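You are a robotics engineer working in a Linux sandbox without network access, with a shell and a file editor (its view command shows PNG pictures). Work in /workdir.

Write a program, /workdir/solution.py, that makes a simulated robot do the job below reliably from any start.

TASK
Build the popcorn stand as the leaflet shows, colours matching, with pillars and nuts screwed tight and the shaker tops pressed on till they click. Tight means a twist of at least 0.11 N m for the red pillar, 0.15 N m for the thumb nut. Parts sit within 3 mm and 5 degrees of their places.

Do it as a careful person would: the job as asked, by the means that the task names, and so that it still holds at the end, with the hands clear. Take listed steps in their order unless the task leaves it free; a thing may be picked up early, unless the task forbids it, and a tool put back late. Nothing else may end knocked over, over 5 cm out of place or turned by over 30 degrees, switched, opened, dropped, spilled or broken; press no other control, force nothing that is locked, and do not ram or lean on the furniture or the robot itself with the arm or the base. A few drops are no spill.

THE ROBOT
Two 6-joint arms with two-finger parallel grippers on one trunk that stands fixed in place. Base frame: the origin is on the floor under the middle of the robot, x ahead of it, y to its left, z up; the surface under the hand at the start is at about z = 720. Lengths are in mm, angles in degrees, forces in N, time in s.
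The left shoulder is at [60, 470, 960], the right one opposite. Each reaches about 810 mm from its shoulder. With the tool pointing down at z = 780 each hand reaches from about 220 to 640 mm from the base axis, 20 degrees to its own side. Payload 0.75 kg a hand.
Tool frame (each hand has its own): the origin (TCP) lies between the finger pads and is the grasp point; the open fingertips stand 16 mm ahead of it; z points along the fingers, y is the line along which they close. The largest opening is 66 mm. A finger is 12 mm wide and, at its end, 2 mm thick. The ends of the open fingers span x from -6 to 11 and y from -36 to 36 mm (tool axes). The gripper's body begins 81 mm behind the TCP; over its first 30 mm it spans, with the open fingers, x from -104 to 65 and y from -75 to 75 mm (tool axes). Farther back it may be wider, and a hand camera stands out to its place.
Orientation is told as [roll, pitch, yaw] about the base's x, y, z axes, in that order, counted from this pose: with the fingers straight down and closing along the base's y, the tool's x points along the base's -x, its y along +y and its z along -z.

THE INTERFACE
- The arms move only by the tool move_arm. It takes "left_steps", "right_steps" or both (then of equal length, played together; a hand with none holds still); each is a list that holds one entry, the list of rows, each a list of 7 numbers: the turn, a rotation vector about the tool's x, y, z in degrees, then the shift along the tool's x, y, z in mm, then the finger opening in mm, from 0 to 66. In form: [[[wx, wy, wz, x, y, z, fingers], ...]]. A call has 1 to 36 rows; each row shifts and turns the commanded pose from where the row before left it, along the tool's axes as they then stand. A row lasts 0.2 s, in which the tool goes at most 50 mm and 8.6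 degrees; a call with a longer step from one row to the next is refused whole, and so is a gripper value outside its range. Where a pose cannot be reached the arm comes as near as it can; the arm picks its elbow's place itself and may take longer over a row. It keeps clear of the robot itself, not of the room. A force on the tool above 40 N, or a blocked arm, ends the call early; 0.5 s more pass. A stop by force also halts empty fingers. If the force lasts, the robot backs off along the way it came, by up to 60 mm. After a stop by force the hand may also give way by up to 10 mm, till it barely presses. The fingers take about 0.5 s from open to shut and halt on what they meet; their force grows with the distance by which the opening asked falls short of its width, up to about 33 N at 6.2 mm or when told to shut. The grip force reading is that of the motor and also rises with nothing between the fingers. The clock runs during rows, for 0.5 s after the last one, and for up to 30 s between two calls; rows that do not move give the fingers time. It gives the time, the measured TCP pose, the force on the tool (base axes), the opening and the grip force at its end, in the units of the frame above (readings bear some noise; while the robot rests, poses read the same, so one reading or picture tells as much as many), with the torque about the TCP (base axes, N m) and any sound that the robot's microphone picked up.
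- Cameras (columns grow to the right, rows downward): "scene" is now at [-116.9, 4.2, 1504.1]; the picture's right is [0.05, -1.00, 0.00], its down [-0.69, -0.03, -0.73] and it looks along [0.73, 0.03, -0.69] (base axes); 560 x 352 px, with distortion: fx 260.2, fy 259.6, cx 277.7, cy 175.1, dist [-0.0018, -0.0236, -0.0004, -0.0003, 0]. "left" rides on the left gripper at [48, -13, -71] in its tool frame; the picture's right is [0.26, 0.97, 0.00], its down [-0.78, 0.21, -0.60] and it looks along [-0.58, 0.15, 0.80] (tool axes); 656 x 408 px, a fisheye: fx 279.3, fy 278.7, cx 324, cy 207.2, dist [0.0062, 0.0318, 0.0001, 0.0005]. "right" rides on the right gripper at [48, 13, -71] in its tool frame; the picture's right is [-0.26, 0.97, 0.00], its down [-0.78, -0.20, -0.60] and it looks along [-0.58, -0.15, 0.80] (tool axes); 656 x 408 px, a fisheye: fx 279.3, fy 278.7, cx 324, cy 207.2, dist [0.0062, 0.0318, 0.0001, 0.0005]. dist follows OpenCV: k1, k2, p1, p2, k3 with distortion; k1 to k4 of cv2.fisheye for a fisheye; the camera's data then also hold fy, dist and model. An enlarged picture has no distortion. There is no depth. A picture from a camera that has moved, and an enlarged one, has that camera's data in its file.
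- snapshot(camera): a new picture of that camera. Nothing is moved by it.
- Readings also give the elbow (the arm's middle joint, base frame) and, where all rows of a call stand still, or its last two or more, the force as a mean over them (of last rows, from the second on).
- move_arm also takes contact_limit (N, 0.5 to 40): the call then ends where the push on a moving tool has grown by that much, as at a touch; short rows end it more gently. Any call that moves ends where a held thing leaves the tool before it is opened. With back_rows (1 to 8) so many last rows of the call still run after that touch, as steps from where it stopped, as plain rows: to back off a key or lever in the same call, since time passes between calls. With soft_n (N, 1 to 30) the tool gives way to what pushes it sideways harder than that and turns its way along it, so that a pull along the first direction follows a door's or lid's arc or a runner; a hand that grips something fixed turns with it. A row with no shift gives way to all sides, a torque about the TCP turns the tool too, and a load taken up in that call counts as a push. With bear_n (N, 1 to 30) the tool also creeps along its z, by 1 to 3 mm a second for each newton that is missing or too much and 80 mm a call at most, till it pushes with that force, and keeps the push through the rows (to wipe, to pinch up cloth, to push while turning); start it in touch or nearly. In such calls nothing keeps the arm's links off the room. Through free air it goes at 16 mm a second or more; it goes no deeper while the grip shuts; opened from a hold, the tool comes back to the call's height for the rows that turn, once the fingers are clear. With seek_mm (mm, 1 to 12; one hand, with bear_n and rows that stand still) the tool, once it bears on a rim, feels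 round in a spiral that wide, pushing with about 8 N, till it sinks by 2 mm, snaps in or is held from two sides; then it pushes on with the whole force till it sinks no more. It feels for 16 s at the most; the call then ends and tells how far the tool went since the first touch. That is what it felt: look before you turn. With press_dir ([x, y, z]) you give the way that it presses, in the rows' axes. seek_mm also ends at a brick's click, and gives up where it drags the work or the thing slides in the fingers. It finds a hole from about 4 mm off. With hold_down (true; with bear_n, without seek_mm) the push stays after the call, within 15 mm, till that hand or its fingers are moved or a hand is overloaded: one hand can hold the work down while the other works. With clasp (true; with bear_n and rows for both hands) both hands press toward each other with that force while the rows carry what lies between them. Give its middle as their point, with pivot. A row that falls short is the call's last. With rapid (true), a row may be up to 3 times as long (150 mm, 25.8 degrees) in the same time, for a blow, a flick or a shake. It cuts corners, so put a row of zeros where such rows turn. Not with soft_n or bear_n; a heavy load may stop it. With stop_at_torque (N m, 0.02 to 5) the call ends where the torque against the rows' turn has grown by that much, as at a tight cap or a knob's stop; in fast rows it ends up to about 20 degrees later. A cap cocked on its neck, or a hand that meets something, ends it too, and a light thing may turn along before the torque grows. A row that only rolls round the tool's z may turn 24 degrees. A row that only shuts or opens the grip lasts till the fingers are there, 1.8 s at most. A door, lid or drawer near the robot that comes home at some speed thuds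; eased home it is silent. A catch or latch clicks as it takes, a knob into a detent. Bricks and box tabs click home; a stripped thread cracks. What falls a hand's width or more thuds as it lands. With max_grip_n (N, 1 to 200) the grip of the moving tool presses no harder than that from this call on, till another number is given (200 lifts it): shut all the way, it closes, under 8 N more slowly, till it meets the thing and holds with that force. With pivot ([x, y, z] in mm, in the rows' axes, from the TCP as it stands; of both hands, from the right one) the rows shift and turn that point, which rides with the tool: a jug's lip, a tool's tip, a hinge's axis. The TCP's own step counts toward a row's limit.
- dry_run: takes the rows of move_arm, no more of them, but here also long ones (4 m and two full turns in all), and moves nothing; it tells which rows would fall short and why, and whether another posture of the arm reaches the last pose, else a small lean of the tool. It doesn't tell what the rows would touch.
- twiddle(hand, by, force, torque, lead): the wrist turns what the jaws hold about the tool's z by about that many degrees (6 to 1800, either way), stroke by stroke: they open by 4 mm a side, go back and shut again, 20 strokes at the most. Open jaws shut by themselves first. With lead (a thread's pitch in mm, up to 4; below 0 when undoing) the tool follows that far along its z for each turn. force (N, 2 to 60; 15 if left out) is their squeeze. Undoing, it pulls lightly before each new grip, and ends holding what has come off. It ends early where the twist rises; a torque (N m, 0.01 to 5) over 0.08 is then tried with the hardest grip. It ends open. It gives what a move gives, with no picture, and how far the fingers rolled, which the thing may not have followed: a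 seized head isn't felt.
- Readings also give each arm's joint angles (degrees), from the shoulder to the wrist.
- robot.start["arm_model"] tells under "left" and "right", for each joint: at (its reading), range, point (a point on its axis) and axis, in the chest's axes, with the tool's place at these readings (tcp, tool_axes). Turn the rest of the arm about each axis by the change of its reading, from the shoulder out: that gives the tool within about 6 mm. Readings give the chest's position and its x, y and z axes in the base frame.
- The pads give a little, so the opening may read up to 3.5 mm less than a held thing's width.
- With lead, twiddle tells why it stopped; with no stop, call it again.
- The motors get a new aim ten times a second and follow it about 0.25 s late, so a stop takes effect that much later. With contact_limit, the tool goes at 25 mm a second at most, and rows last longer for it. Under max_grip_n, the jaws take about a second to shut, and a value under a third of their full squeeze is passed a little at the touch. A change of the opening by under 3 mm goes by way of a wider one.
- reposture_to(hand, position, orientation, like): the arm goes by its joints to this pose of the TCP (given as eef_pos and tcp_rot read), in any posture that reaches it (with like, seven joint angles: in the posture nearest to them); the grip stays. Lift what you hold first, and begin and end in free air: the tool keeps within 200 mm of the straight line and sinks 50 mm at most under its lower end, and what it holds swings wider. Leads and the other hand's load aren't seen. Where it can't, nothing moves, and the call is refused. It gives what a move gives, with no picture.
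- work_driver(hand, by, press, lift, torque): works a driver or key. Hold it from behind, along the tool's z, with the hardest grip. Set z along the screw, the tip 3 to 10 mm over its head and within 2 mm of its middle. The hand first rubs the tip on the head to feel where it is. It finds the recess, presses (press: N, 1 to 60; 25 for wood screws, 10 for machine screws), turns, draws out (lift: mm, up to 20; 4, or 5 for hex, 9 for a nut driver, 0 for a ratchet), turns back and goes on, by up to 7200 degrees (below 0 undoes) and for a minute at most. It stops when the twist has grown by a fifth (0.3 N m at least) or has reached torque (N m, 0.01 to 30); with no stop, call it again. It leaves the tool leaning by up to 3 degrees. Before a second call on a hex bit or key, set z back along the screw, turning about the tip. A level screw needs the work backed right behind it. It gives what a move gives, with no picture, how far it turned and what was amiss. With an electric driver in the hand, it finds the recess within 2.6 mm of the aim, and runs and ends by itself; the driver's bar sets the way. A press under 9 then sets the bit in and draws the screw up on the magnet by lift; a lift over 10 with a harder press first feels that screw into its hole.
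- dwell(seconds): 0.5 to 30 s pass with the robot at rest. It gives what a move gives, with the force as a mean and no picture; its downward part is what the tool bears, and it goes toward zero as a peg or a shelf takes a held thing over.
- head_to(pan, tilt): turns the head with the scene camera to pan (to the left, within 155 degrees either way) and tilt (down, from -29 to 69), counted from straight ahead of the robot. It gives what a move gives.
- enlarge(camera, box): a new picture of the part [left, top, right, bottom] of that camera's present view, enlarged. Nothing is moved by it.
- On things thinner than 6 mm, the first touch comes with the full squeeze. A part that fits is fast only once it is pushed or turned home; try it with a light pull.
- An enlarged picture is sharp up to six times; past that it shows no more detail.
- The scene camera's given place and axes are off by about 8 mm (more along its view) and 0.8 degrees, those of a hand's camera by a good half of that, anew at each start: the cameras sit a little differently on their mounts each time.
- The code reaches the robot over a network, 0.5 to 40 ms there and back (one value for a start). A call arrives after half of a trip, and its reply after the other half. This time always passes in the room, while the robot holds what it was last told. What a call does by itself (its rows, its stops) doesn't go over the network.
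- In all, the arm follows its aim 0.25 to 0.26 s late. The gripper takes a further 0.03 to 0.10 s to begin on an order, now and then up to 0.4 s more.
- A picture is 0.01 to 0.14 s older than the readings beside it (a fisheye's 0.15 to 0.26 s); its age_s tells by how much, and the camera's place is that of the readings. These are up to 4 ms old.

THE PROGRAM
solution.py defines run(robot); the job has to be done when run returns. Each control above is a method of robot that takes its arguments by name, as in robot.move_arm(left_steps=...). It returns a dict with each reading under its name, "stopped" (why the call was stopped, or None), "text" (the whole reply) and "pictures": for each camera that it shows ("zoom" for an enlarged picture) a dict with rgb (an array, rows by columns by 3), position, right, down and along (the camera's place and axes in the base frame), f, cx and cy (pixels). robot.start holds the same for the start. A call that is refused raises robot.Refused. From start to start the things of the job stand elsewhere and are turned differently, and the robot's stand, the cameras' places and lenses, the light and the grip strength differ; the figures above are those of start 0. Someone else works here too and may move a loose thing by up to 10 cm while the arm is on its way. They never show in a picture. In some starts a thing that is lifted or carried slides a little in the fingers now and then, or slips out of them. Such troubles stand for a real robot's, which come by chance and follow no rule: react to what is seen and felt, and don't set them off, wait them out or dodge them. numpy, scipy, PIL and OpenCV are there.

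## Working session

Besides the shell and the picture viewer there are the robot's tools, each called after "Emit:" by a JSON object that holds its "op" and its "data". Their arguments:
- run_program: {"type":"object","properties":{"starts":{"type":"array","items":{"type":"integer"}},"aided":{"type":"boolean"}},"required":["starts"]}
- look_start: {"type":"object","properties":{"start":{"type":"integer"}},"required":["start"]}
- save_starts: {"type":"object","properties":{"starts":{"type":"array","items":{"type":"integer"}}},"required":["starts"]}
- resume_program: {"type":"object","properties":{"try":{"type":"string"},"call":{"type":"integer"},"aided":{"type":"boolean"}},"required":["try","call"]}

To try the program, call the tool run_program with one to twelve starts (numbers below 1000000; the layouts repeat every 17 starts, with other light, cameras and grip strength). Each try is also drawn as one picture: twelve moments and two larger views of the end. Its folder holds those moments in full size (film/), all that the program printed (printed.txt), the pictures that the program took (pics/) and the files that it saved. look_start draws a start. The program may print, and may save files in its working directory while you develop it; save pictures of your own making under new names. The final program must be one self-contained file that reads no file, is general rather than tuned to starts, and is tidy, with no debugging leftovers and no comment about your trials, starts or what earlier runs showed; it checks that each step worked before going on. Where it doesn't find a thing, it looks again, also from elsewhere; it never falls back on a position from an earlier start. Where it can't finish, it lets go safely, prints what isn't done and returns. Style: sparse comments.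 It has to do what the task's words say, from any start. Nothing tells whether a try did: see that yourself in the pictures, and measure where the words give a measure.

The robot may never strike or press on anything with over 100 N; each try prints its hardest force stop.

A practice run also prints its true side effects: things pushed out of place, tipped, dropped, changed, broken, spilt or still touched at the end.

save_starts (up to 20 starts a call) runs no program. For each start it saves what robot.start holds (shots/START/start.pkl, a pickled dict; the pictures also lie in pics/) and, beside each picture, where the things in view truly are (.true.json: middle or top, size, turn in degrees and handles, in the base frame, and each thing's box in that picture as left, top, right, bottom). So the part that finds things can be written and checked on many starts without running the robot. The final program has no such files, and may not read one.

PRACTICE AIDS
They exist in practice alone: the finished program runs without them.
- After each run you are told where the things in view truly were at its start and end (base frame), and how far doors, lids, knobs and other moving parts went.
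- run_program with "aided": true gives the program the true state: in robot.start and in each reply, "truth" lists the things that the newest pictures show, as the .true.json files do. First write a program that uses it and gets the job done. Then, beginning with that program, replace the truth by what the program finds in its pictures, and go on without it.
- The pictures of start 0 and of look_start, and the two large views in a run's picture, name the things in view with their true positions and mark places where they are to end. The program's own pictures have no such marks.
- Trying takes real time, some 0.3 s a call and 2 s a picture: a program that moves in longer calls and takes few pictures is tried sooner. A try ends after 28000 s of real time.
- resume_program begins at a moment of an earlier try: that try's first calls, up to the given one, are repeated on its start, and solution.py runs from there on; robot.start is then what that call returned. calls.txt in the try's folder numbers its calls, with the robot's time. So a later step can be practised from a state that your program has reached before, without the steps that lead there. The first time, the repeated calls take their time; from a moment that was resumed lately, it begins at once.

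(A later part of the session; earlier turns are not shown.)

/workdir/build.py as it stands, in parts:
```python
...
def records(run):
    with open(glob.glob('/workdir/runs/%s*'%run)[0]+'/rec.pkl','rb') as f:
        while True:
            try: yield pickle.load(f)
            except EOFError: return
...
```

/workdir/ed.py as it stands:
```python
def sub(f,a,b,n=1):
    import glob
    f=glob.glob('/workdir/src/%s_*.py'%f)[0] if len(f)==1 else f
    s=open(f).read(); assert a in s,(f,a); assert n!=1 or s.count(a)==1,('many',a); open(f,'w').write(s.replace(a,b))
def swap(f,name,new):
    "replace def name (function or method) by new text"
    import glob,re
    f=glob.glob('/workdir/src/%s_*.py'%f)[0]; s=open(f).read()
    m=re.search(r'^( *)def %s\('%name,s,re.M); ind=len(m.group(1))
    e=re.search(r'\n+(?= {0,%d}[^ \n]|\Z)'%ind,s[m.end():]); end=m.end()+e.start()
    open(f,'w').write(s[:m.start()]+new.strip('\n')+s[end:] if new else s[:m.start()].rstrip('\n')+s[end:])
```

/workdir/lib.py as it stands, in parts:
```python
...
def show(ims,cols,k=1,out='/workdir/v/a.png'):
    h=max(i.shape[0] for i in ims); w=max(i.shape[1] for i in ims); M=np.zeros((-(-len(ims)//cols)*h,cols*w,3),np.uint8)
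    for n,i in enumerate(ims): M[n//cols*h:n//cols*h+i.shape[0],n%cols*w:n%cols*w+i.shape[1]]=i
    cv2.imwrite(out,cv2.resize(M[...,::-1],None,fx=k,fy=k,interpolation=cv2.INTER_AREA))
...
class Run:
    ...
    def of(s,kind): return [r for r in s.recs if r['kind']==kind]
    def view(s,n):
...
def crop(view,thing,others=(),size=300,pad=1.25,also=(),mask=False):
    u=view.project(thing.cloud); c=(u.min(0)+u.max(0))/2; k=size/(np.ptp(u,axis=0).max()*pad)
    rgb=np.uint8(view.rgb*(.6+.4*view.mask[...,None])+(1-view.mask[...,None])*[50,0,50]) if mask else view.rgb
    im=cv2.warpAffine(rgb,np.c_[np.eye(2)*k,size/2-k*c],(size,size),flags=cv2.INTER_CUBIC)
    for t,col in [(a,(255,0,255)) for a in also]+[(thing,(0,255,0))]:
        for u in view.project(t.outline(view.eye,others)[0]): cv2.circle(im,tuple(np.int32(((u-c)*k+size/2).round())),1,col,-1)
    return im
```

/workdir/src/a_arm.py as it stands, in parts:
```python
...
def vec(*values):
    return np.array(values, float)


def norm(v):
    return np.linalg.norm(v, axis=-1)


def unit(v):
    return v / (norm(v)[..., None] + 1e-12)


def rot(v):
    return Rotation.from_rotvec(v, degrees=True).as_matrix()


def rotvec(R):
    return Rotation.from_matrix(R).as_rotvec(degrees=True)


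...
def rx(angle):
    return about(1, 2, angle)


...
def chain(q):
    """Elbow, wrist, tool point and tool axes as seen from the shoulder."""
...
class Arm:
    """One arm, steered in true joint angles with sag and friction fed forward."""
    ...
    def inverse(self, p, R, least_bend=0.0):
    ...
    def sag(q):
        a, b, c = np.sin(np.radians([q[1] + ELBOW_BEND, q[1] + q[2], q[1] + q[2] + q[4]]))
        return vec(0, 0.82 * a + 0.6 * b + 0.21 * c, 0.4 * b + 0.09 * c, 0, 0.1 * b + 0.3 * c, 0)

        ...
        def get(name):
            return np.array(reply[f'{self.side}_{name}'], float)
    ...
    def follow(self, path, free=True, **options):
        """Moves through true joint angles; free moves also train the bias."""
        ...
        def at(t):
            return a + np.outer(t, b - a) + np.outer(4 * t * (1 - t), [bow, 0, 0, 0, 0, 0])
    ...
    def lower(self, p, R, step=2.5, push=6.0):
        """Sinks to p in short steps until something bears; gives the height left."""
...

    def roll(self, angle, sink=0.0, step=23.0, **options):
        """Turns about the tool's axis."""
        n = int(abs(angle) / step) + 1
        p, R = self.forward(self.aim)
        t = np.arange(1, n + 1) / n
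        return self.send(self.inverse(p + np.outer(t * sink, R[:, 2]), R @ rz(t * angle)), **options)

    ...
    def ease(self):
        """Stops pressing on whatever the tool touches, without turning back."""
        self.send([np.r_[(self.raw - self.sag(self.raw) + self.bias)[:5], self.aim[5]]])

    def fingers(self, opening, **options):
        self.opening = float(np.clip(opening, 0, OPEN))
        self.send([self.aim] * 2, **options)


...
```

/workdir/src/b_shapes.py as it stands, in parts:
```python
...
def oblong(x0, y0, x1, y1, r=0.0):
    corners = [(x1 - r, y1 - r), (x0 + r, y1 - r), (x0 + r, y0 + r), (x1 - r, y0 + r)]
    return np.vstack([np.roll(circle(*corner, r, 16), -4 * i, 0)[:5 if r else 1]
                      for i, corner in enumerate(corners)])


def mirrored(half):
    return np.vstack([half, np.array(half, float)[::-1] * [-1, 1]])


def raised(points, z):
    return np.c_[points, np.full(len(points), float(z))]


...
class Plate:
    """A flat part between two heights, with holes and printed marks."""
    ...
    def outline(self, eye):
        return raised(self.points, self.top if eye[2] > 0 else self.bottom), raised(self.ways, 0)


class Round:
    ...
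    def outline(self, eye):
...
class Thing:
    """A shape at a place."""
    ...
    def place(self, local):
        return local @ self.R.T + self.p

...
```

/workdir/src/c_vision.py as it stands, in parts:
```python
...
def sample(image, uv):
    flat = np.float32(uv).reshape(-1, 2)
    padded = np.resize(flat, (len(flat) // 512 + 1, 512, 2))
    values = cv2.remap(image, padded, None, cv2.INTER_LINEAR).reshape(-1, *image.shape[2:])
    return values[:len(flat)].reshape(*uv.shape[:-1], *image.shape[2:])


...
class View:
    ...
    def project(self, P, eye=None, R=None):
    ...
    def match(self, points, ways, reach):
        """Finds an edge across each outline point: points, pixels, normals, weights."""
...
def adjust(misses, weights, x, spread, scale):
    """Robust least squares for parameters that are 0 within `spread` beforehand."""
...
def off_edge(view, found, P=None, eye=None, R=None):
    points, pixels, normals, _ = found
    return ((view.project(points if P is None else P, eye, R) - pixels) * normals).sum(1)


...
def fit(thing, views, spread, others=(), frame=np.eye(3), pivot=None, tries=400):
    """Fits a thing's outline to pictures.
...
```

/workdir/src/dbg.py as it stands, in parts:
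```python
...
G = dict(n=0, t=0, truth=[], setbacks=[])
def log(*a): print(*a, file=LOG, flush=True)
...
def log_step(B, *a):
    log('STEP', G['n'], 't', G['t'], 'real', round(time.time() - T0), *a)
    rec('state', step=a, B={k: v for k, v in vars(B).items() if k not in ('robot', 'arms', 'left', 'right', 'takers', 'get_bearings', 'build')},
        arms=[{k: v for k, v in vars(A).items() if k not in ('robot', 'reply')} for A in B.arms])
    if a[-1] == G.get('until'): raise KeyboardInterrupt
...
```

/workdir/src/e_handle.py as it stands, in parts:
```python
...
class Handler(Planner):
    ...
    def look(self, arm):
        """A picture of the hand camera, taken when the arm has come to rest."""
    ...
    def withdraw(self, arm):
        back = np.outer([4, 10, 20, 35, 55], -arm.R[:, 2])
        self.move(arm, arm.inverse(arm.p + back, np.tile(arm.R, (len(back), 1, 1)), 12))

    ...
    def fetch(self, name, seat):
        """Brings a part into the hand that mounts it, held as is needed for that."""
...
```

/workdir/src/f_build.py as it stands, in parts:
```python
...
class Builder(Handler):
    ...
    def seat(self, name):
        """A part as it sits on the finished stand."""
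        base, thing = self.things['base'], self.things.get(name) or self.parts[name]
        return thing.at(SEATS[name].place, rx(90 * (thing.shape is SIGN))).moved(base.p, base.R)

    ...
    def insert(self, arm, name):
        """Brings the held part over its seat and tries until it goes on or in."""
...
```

View /workdir/start0/pics/000_scene.png

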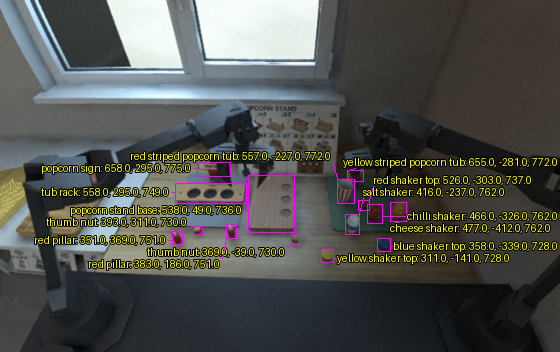

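```bash
cd /workdir && export OMP_NUM_THREADS=1 OPENBLAS_NUM_THREADS=1
python - <<'E'
from lib import *
A=types.SimpleNamespace()
rows=[]
for name in ('027','031','032'):
    for r in records(name):
        if r['kind']!='move': continue
        q=r['raw']; _,_,p,R=chain(q+np.vstack([np.zeros(6),np.eye(6)*.01]))
        J=np.hstack([(p[1:]-p[0])/1000/np.radians(.01),rotvec(R[1:]@R[0].T)/.01]).T
        tau=-J.T@np.r_[r['force'],r['torque']]; lag=r['aim']+Arm.sag(q)-q
        rows.append((name,r['n'],r['who'],tau,lag,r['force'],-J[:3].T@r['force']))
import matplotlib; matplotlib.use('Agg'); import matplotlib.pyplot as plt
f,ax=plt.subplots(2,3,figsize=(13,7))
for j in range(6):
    for sel,c in ((lambda w:w[0] in('settle','look'),'0.7'),(lambda w:w[0]=='drag','b'),(lambda w:w[0]=='lower','r'),(lambda w:w[0]=='roll','g')):
        D=np.array([(r[4][j],r[3][j]) for r in rows if sel(r[2]) and abs(r[4]).max()<6]); ax.flat[j].plot(*D.T,'.',color=c,ms=3)
plt.tight_layout(); plt.savefig('v/a.png',dpi=80)
E
```

```text
Traceback (most recent call last):
  File "<stdin>", line 11, in <module>
ModuleNotFoundError: No module named 'matplotlib'
```

View /workdir/v/a.png

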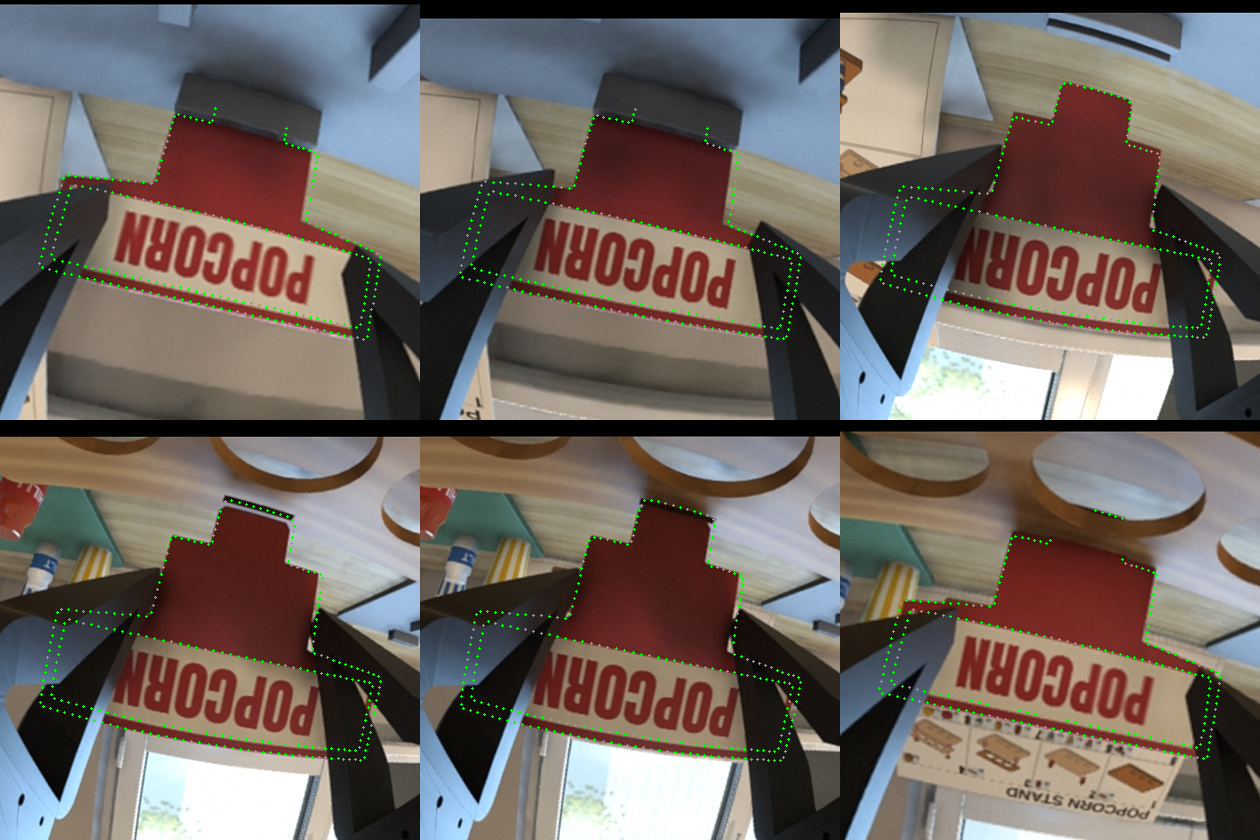

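```bash
cd /workdir && export OMP_NUM_THREADS=1 OPENBLAS_NUM_THREADS=1; python - <<'E'
from lib import *
rows=[]
for name in ('027','031','032'):
    for r in records(name):
        if r['kind']!='move': continue
        q=r['raw']; _,_,p,R=chain(q+np.vstack([np.zeros(6),np.eye(6)*.01]))
        J=np.hstack([(p[1:]-p[0])/1000/np.radians(.01),rotvec(R[1:]@R[0].T)/.01]).T
        tau=-J.T@np.r_[r['force'],r['torque']]; lag=r['aim']+Arm.sag(q)-q
        rows.append((r['side'],r['n'],r['who'],tau,lag,r['force'],q,J))
for who in ('lower','settle','drag'):
    P=[(a,b) for a,b in zip(rows,rows[1:]) if b[2][0]==who and a[2][0] in(who,'fingers') and a[0]==b[0]]
    dT=np.array([b[3]-a[3] for a,b in P]); dL=np.array([b[4]-a[4] for a,b in P])
    print(who,len(P),'K Nm/deg',(dT*dL).sum(0)/(dL*dL).sum(0),'corr',(dT*dL).sum(0)/np.sqrt((dL*dL).sum(0)*(dT*dT).sum(0)),'sd lag',dL.std(0))
for r in rows:
    if 'push_home' in r[2] or r[2][0]=='drag': print(r[1],r[2][0],r[3].round(2),r[4].round(2),r[5])
E
```

```text
lower 80 K Nm/deg [0.29 1.55 5.07 0.27 2.08 0.02] corr [0.08 0.28 0.8  0.24 0.44 0.06] sd lag [0.14 0.3  0.38 0.18 0.28 0.16]
settle 132 K Nm/deg [ 0.55  0.79  3.11  0.18  0.32 -0.01] corr [ 0.13  0.35  0.47  0.23  0.09 -0.05] sd lag [0.11 0.39 0.21 0.24 0.25 0.26]
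drag 9 K Nm/deg [1.18 1.12 5.86 1.27 1.21 0.13] corr [0.96 0.36 0.89 0.69 0.14 0.74] sd lag [0.75 0.82 0.46 0.23 0.25 0.78]
112 drag [ 1.48  0.14  2.77  0.45  1.44 -0.25] [ 1.92 -0.42  0.48 -0.02 -0.34  0.1 ] [ 6.9  6.6 -3.6]
113 drag [ 3.45  2.58 -1.99  0.63 -2.18 -0.19] [ 3.03  1.3  -0.44  0.34 -0.25 -0.4 ] [  1.  -12.6  10.3]
114 drag [ 4.62  3.56 -2.12  0.89 -2.73 -0.27] [ 4.12  1.48 -0.54  0.51 -0.73 -0.77] [  2.2 -15.2  13.5]
133 drag [1.6  0.76 3.46 0.66 2.24 0.05] [ 1.7  -0.81  0.67  0.29 -0.5   0.46] [ 8.2  9.5 -3.2]
134 drag [2.28 1.18 3.37 0.99 1.95 0.06] [ 1.97 -0.75  0.47  0.67 -0.41  0.12] [ 8.9  8.2 -1.8]
135 drag [ 0.9  -3.22 -2.35  0.38 -0.62  0.03] [ 1.29 -0.69 -0.47  0.27 -0.33  0.08] [ 0.5 -3.4 -5. ]
159 drag [ 0.91 -2.11 -4.23  0.61 -3.25  0.37] [ 0.69  1.26 -1.22  0.16  0.08  2.22] [-8.1 14.9  2.3]
160 drag [ 1.2  -2.29 -2.87  0.86 -1.78  0.42] [ 0.98  1.1  -1.05  0.43 -0.17  2.93] [-6.   7.7 -0.7]
161 drag [ 1.04 -1.18 -3.4   0.64 -3.05  0.46] [ 1.2   0.92 -0.76  0.43 -0.26  2.95] [-7.6 12.3  3.5]
476 lower [-0.63  4.98  2.93 -0.29  0.16  0.06] [-0.04  0.51  0.85 -0.26 -0.65  0.11] [ 2.2 -1.6  8.9]
477 lower [0.35 7.21 4.66 0.04 0.64 0.02] [-0.05  0.91  0.73 -0.21 -0.77  0.14] [ 2.2 -4.9 12.3]
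478 lower [-0.18  7.57  4.16 -0.12  0.01 -0.01] [-0.04  1.38  0.39  0.02 -0.41 -0.05] [ 1.5 -1.8 13.9]
774 lower [-1.16  0.63 -1.38  0.35 -1.71  0.02] [-0.16  0.74 -0.38  0.44  0.   -0.32] [-2.9  7.5  3.1]
775 lower [-1.39  0.44 -1.23  0.32 -1.54  0.06] [-0.16  0.89 -0.41  0.44 -0.02 -0.32] [-1.9  6.6  2.5]
776 lower [-1.5   1.91 -0.57 -0.03 -1.83 -0.  ] [-0.01  1.14 -0.42  0.16 -0.02 -0.22] [-2.   7.   5.3]
777 lower [-0.51  3.66  0.31 -0.33 -1.89 -0.01] [-0.01  1.42 -0.34 -0.27  0.03 -0.24] [-3.8  6.7  8.4]
940 lower [ 0.09  0.95  0.39  0.02 -0.22  0.02] [-0.08  0.42  1.02 -0.09 -0.45  0.01] [ 0.1 -0.2  2.1]
941 lower [-0.01  1.16  0.14 -0.01 -0.54  0.  ] [ 0.11  0.27  1.22 -0.09 -0.68 -0.13] [-0.9 -1.6  2.8]
942 lower [-0.4   0.92  0.76 -0.09  0.13 -0.03] [-0.23  0.31  1.1   0.19 -0.5   0.11] [0.1 1.9 1.7]
943 lower [-0.38  1.45  0.97  0.01  0.08  0.06] [-0.15  0.68  0.71  0.05 -0.23  0.02] [0.1 1.5 2.7]
944 lower [-0.2   1.11  0.67 -0.07 -0.03 -0.03] [-0.12  0.62  0.78 -0.15 -0.41 -0.13] [0.  0.9 2.2]
945 lower [ 0.08  1.14  0.81 -0.07  0.09 -0.04] [-0.12  0.54  0.74  0.08 -0.39  0.12] [0.7 1.2 2.1]
946 lower [-0.04  1.48  0.9  -0.05  0.01  0.01] [-0.11  0.58  0.88  0.13 -0.49  0.15] [0.4 0.9 2.8]
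947 lower [0.31 1.21 0.74 0.13 0.01 0.06] [-0.09  0.72  0.51  0.14 -0.2   0.1 ] [1.  0.5 2.3]
948 lower [-0.25 -1.35 -2.79 -0.08 -1.9   0.02] [ 0.04  0.73 -0.06  0.03 -0.16  0.12] [-4.8 -8.1 -0.1]
949 lower [-0.44  2.43  1.4  -0.14  0.02 -0.04] [-0.1   0.88  0.21 -0.12  0.4   0.17] [-0.3  1.3  4.5]
950 lower [-0.29  0.6  -1.69 -0.11 -1.92  0.01] [ 0.1   0.98 -0.3   0.17  0.08  0.19] [-4.5 -7.3  3.7]
951 lower [ 0.43  1.43 -2.54 -0.   -2.91 -0.04] [ 0.04  1.03  0.04  0.14 -0.38  0.15] [ -6.4 -13.5   6.3]
```

```bash
cd /workdir && export OMP_NUM_THREADS=1 OPENBLAS_NUM_THREADS=1 && python - <<'E'
from ed import *
sub('a',"    def roll(self, angle",'''    def press(self, push):
        """Bears down ever harder without drifting aside; tells whether something clicked."""
        p, R, aside, self.heard = self.p, self.R, np.zeros(3), ''
        for depth in np.arange(3, push + 1, 2):
            aside = np.clip(aside + 0.8 * (p - self.p) * [1, 1, 0], -8, 8)
            q = self.inverse(vec(*p[:2], self.p[2] - depth) + aside, R)
            q[3:] = self.inverse(vec(*p[:2], self.p[2]), R)[3:]
            if not self.follow([q], free=False) or self.heard:
                break
        return 'snap' in self.heard or 'click' in self.heard

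    def roll(self, angle''')
E
cat > tsign.py <<'E'
def test(B):
    A=B.left; B.due='sign'
    def tr():
        v=B.look(A); log('TRUE',[(t['centre'],t['tilt'],t['foot_top_z']) for t in G['truth'] if 'sign' in t['name']])
    B.fetch('sign',B.seat('sign')); B.insert(A,'sign'); log_step(B,'test','inserted'); tr()
    A.lower(A.p-16*Z,A.R,3,3); tr()
    A.press(9); tr()
    A.press(19); tr()
    A.ease(); tr()
    A.fingers(66); tr()
    A.held=None; B.withdraw(A); tr()
    B.robot.enlarge(camera='left',box=[200,100,460,330])
    B.robot.dwell(seconds=3); tr()
E
python build.py dev "from=032:sign" test=tsign.py
```

```text
resume at call 730
1926 lines
```

Emit:
{"op": "resume_program", "data": {"try": "032_start14", "call": 730, "aided": true}}

```text
start 14: the program ran to its end; ended at 971 s after 35 calls; force stops 0; side effects: none; picture: runs/033_start14/film.png
truly, at the start (base frame, mm): popcorn stand base middle [557.0, -3.0, 736.0], turned -85.0 degrees; tub rack middle [558.0, 295.0, 749.0], turned -90.0 degrees; popcorn sign middle [658.0, 295.0, 775.0], turned -90.0 degrees; blue striped popcorn tub middle [789.0, -388.0, 763.0], turned -41.0 degrees; salt shaker middle [641.0, -285.0, 762.0], turned 178.0 degrees; yellow striped popcorn tub middle [632.0, -203.0, 772.0], turned 29.0 degrees; cheese shaker middle [581.0, -482.0, 753.0], turned -157.0 degrees; red striped popcorn tub middle [320.0, -306.0, 763.0], turned -126.0 degrees; chilli shaker middle [456.0, -209.0, 762.0], turned 2.0 degrees; red pillar middle [450.0, 479.0, 751.0], turned -1.0 degrees; thumb nut middle [395.0, 184.0, 730.0], turned -54.0 degrees; red pillar middle [363.0, 300.0, 751.0], turned 64.0 degrees; thumb nut middle [378.0, -37.0, 730.0], turned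 7.0 degrees; blue shaker top middle [552.0, -411.0, 737.0], turned -33.0 degrees; yellow shaker top middle [463.0, -490.0, 728.0], turned -113.0 degrees; red shaker top middle [475.0, -313.0, 737.0], turned 103.0 degrees
truly, at the end (base frame, mm): popcorn stand base middle [335.0, 102.0, 740.0], turned -97.0 degrees; tub rack middle [364.0, 97.0, 793.0], turned -97.0 degrees; popcorn sign middle [453.0, 520.0, 722.0], turned -30.0 degrees; blue striped popcorn tub middle [789.0, -388.0, 763.0], turned -41.0 degrees; salt shaker middle [641.0, -285.0, 762.0], turned 178.0 degrees; yellow striped popcorn tub middle [632.0, -203.0, 772.0], turned 29.0 degrees; cheese shaker middle [581.0, -482.0, 753.0], turned -157.0 degrees; red striped popcorn tub middle [320.0, -306.0, 763.0], turned -126.0 degrees; chilli shaker middle [456.0, -209.0, 762.0], turned 2.0 degrees; red pillar middle [371.0, 216.0, 780.0], turned 59.0 degrees; thumb nut middle [370.0, 215.0, 811.0], turned -10.0 degrees; red pillar middle [342.0, -20.0, 771.0], turned 75.0 degrees; thumb nut middle [340.0, -153.0, 730.0], turned -61.0 degrees; blue shaker top middle [552.0, -411.0, 737.0], turned -33.0 degrees; yellow shaker top middle [463.0, -490.0, 728.0], turned -113.0 degrees; red shaker top middle [475.0, -313.0, 737.0], turned 103.0 degrees
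Stopped because the stand is no longer where it was. Not mounted: sign, blue tub, yellow tub, red tub, blue shaker, yellow shaker, red shaker, blue top, yellow top, red top.
t 970.6 []
```

```bash
cd /workdir && export OMP_NUM_THREADS=1 OPENBLAS_NUM_THREADS=1; python - <<'E'
from lib import *
R=Run('032'); F={r['n']:r for r in R.of('fit') if r['found'].name=='sign'}
def mk(sh=21,nk=52,bd=56,l0=59,l1=88,lw=61): return Plate(mirrored([(13, 0), (15, 2), (15, sh), (30, sh), (30, nk), (65, bd), (65, 92)]),-2, 2, marks=[oblong(-lw, l0, lw, l1)], step=1.5)
ims=[]
for n in (748,751,741,737,782):
    r=F[n]; v=R.view(n); out=[]
    for sh in (17,18,19,20,21,22):
        t=r['found']; t=Thing('sign',mk(sh),t.p,t.R)
        f,s=fit(t,[v],(3,3,3,3,10,3),r['known'],tries=300); m=v.match(*f.outline(v.eye,r['known']),2); e=off_edge(v,m)
        out.append('%d: %.2f rms %.2f lean %.1f'%(sh,s,np.sqrt((m[3]*e*e).sum()/m[3].sum()),np.degrees(f.R[0,1])))
        if sh==21 and n in(748,782): ims.append(crop(v,f,r['known'],640,.8,mask=True))
    print(n,*out,sep=' | ')
show(ims,2)
E
```

```text
pics 127 views 126
748 | 17: 0.67 rms 0.44 lean -5.9 | 18: 0.68 rms 0.55 lean -5.8 | 19: 0.78 rms 0.23 lean -5.8 | 20: 0.73 rms 0.82 lean -7.5 | 21: 0.68 rms 0.86 lean -7.4 | 22: 0.67 rms 0.89 lean -7.4
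751 | 17: 0.67 rms 0.34 lean 0.2 | 18: 0.69 rms 0.54 lean 0.2 | 19: 0.78 rms 0.26 lean 0.2 | 20: 0.68 rms 0.66 lean 0.2 | 21: 0.65 rms 0.80 lean -1.0 | 22: 0.67 rms 0.37 lean 0.2
741 | 17: 0.65 rms 0.46 lean -10.4 | 18: 0.63 rms 0.36 lean -8.3 | 19: 0.63 rms 0.24 lean -6.1 | 20: 0.61 rms 0.28 lean -3.8 | 21: 0.61 rms 0.53 lean -10.7 | 22: 0.59 rms 0.36 lean 1.1
737 | 17: 0.64 rms 0.28 lean -12.3 | 18: 0.64 rms 0.32 lean -10.0 | 19: 0.64 rms 0.33 lean -7.4 | 20: 0.62 rms 0.37 lean -5.0 | 21: 0.61 rms 0.42 lean -2.2 | 22: 0.58 rms 0.49 lean 0.9
782 | 17: 0.66 rms 0.50 lean -0.1 | 18: 0.68 rms 0.49 lean -2.3 | 19: 0.67 rms 0.47 lean -0.0 | 20: 0.61 rms 0.72 lean -0.1 | 21: 0.62 rms 0.54 lean -0.2 | 22: 0.63 rms 0.47 lean -0.1
```

View /workdir/v/a.png

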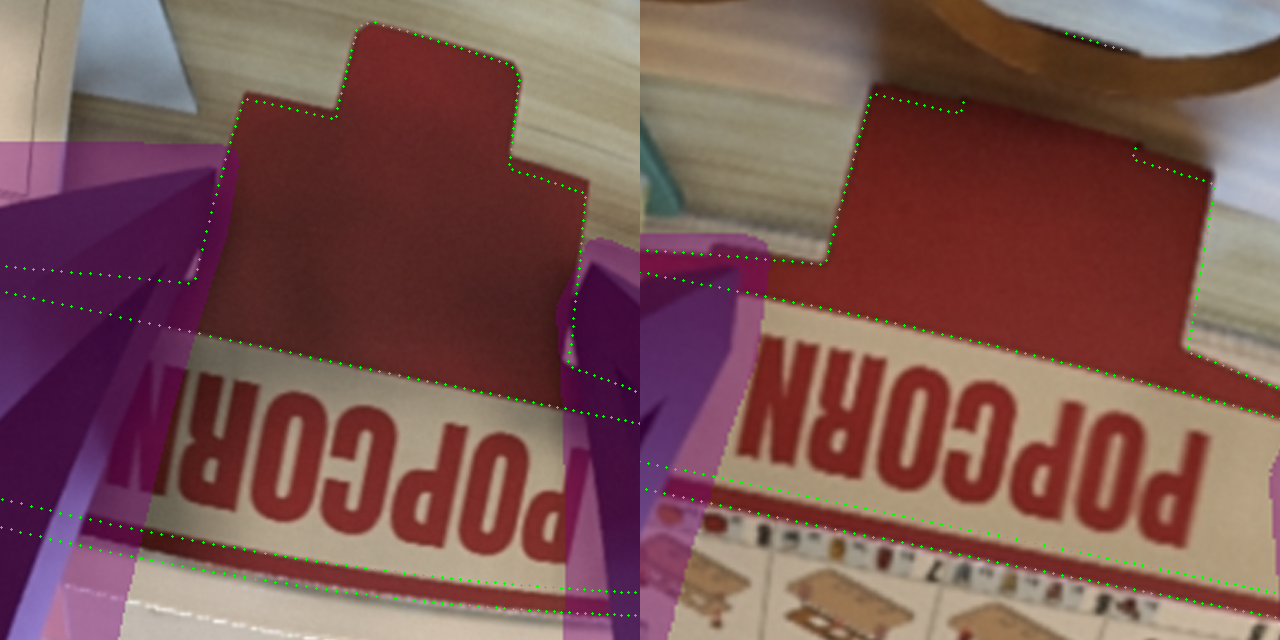

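```bash
cd /workdir && export OMP_NUM_THREADS=1 OPENBLAS_NUM_THREADS=1 && python - <<'E'
from lib import *
print([next((t['tilt'] for t in true_things(s) if 'sign' in t['name']),None) for s in range(17)])
R=Run('032'); F={r['n']:r for r in R.of('fit') if r['found'].name=='sign'}
def mk(sh=19,nk=52,bd=56,l0=59,l1=88,nw=30,tw=15,lw=61): return Plate(mirrored([(tw-2, 0), (tw, 2), (tw, sh), (nw, sh), (nw, nk), (65, bd), (65, 92)]),-2, 2, marks=[oblong(-lw, l0, lw, l1)], step=2)
def ev(k,pr=False):
    S=mk(**k); tot=0
    for n in (748,751,741,737,782):
        r=F[n]; v=R.view(n); best=None
        for a in ((-6,0,6) if pr else (0,)):
            t=P.get(n) or r['found']; t=Thing('sign',S,t.p,t.R@rx(a)); t=t.at(t.p+(P.get(n) or r['found']).middle-t.middle)
            f,s=fit(t,[v],(3,3,3,3,10,3),r['known'],tries=400 if pr else 0)
            if not best or s>best[1]: best=f,s
        f,s=best; m=v.match(*f.outline(v.eye,r['known']),2.5); e=off_edge(v,m); tot+=(m[3]/(1+(e/.7)**2)).sum()/len(e)
        if pr: P[n]=f; print(n,'%.2f rms %.2f lean %.1f'%(s,np.sqrt((m[3]*e*e).sum()/m[3].sum()),np.degrees(f.R[0,1])),f.middle-r['true']['centre'],r['true']['tilt'])
    return tot
P={}; k=dict(sh=19,nk=52,bd=56,l0=59,l1=88,nw=30,tw=15); 
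for it in range(2):
    b=ev(k,True); b=ev(k)
    for st in (1,.5,.25):
        for key in k:
            for d in (-st,st):
                k2=dict(k); k2[key]+=d; c=ev(k2)
                if c>b+.01: b,k=c,k2
    print(k,b)
ev(k,True)
show([crop(R.view(n),P[n],F[n]['known'],640,.9) for n in (751,782)],2)
E
```

```text
[2, 2, 2, 2, 2, 2, 2, 2, 2, 2, 2, 2, 2, 2, 2, 2, 2]
pics 127 views 126
748 0.79 rms 0.23 lean -5.8 [ 6.67 -4.42  3.17] 2
751 0.79 rms 0.27 lean 0.2 [ 2.72 -2.45  0.05] 4
741 0.63 rms 0.25 lean -6.1 [ 4.59 -3.85  3.91] 3
737 0.63 rms 0.91 lean -7.6 [ 2.19 -3.78  4.4 ] 3
782 0.68 rms 0.95 lean -0.0 [ 1.2  -2.12 -0.  ] 6
{'sh': 19, 'nk': 52, 'bd': 57, 'l0': 59, 'l1': 89.25, 'nw': 29, 'tw': 14.75} 4.423757289341397
748 0.93 rms 0.49 lean -5.7 [ 6.68 -4.35  3.17] 2
751 0.93 rms 0.51 lean 0.3 [ 2.71 -2.34  0.05] 4
741 0.94 rms 0.18 lean -6.1 [ 4.51 -4.85  3.92] 3
737 0.91 rms 0.36 lean -7.4 [ 2.24 -4.83  4.41] 3
782 0.97 rms 0.28 lean -0.4 [ 0.45 -2.96  0.18] 6
{'sh': 19, 'nk': 52, 'bd': 57, 'l0': 59, 'l1': 89.25, 'nw': 29, 'tw': 14.75} 4.424475594932264
748 0.93 rms 0.49 lean -5.7 [ 6.68 -4.35  3.17] 2
751 0.93 rms 0.56 lean 0.3 [ 2.71 -2.35  0.04] 4
741 0.94 rms 0.19 lean -6.1 [ 4.51 -4.86  3.92] 3
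737 0.91 rms 0.36 lean -7.4 [ 2.25 -4.85  4.41] 3
782 0.97 rms 0.28 lean -0.5 [ 0.43 -2.96  0.19] 6
```

View /workdir/v/a.png

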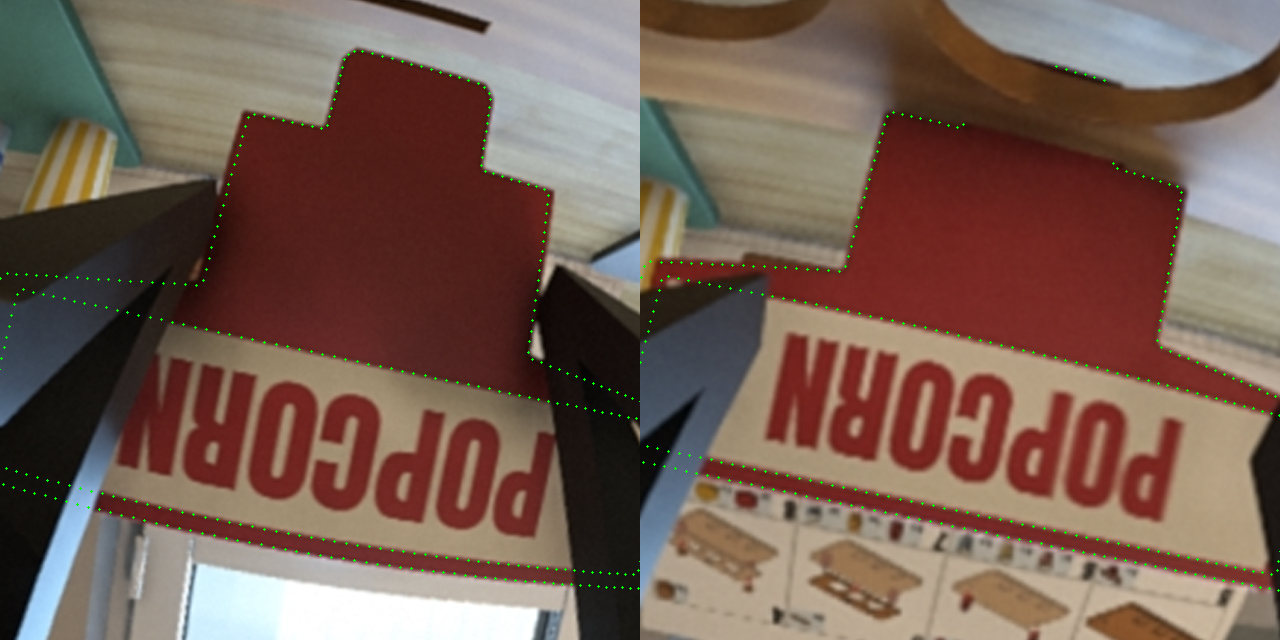

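```bash
cd /workdir && export OMP_NUM_THREADS=1 OPENBLAS_NUM_THREADS=1 && cat > tshape.py <<'E'
from lib import *
R=Run('032'); F={r['n']:r for r in R.of('fit')+R.of('spot') if r['found'].name=='sign'}
keys='sh nk bd l0 l1 nw nw2 tw tw2 lw'.split(); k0=vec(19,52,57,59,89.25,29.5,29.5,15,15,62)
def loops(k):
    sh,nk,bd,l0,l1,nw,nw2,tw,tw2,lw=k
    return [mirrored([(tw-2, 0), (tw, 2), (tw2, sh), (nw, sh), (nw2, nk), (65, bd), (65, 92)]),oblong(-lw, l0, lw, l1)]
def mk(k): L=loops(k); return Plate(L[0],-2,2,marks=L[1:],step=2)
cnt=[[int(norm(b-a)/1.5)+1 for a,b in zip(l,np.roll(l,-1,0))] for l in loops(k0)]
def pts(k):
    P,W=[],[]
    for l,c in zip(loops(k),cnt):
        for a,b,n in zip(l,np.roll(l,-1,0),c): P.append(a+np.outer((np.arange(n)+.5)/n,b-a)); W.append(np.tile(unit(b-a),(n,1)))
    return raised(np.vstack(P),2),raised(np.vstack(W),0)
lean={737:-2.7,741:-2.7,748:-2.2,751:3.8,762:1.2,782:5.8}
T={}
for n in lean:
    t=F[n]['found']; t=fit(Thing('sign',mk(k0),t.p,t.R),[R.view(n)],(3,3,3,3,10,3),F[n]['known'],tries=400)[0]; T[n]=t
x=np.zeros(len(k0)+6*len(T)); spread=np.r_[np.full(len(k0),3.),np.tile([9,9,9,3,20,3],len(T))]
def pose(x,i,n): d=x[len(k0)+6*i:][:6]; t=T[n]; Rn=rot(d[3:])@t.R; return t.at(t.middle+d[:3]-Rn@t.shape.middle,Rn)
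for it in range(14):
    P,W=pts(k0+x[:len(k0)]); M=[]
    for i,n in enumerate(T):
        t=pose(x,i,n); v=R.view(n); ok=(sample(v.mask,v.project(t.place(P)))>.99)&((P[:,1]>k0[0]+x[0]-.1)|(n in(748,751))|((n==762)&(P[:,1]>4)))
        M.append((ok,v.match(t.place(P[ok]),W[ok]@t.R.T,2.5)))
    def miss(x):
        k=k0+x[:len(k0)]; P,_=pts(k)
        return np.concatenate([off_edge(R.view(n),m,pose(x,i,n).place(P[ok])) for i,(n,(ok,m)) in enumerate(zip(T,M))]+[[.05*(np.degrees(pose(x,i,n).R[0,1])-lean[n]) for i,n in enumerate(T)]])
    x=adjust(miss,np.concatenate([m[3] for _,m in M]+[np.full(len(T),800.)]),x,spread,.6)
print(dict(zip(keys,(k0+x[:len(k0)]).round(2).tolist()))); r=miss(x); print('rms',np.median(abs(r))*1.5,r[-len(T):]*20)
S=mk(k0+x[:len(k0)])
for i,n in enumerate(T):
    t=pose(x,i,n); f,s=fit(Thing('sign',S,t.p,t.R),[R.view(n)],(3,3,3,3,10,3),F[n]['known'],tries=400); print(n,lean[n],round(s,2),np.degrees(f.R[0,1]).round(1),f.middle-F[n]['true']['centre'])
E
python tshape.py
```

```text
pics 127 views 126
{'sh': 18.03, 'nk': 50.64, 'bd': 54.91, 'l0': 57.67, 'l1': 89.12, 'nw': 29.79, 'nw2': 29.79, 'tw': 14.56, 'tw2': 14.75, 'lw': 62.0}
rms 0.15089515781434698 [ 0.16  0.43  0.37  0.37  0.53 -0.22]
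737 -2.7 0.96 -2.4 [ 8.18 -4.63  3.54]
741 -2.7 0.95 -1.9 [ 7.98 -4.51  4.28]
748 -2.2 1.0 -1.8 [ 8.03 -4.51  4.28]
751 3.8 1.0 4.2 [ 4.2  -2.55  0.99]
762 1.2 0.93 1.9 [ 4.65 -2.72  0.73]
782 5.8 0.97 5.2 [ 4.73 -2.68  0.05]
```

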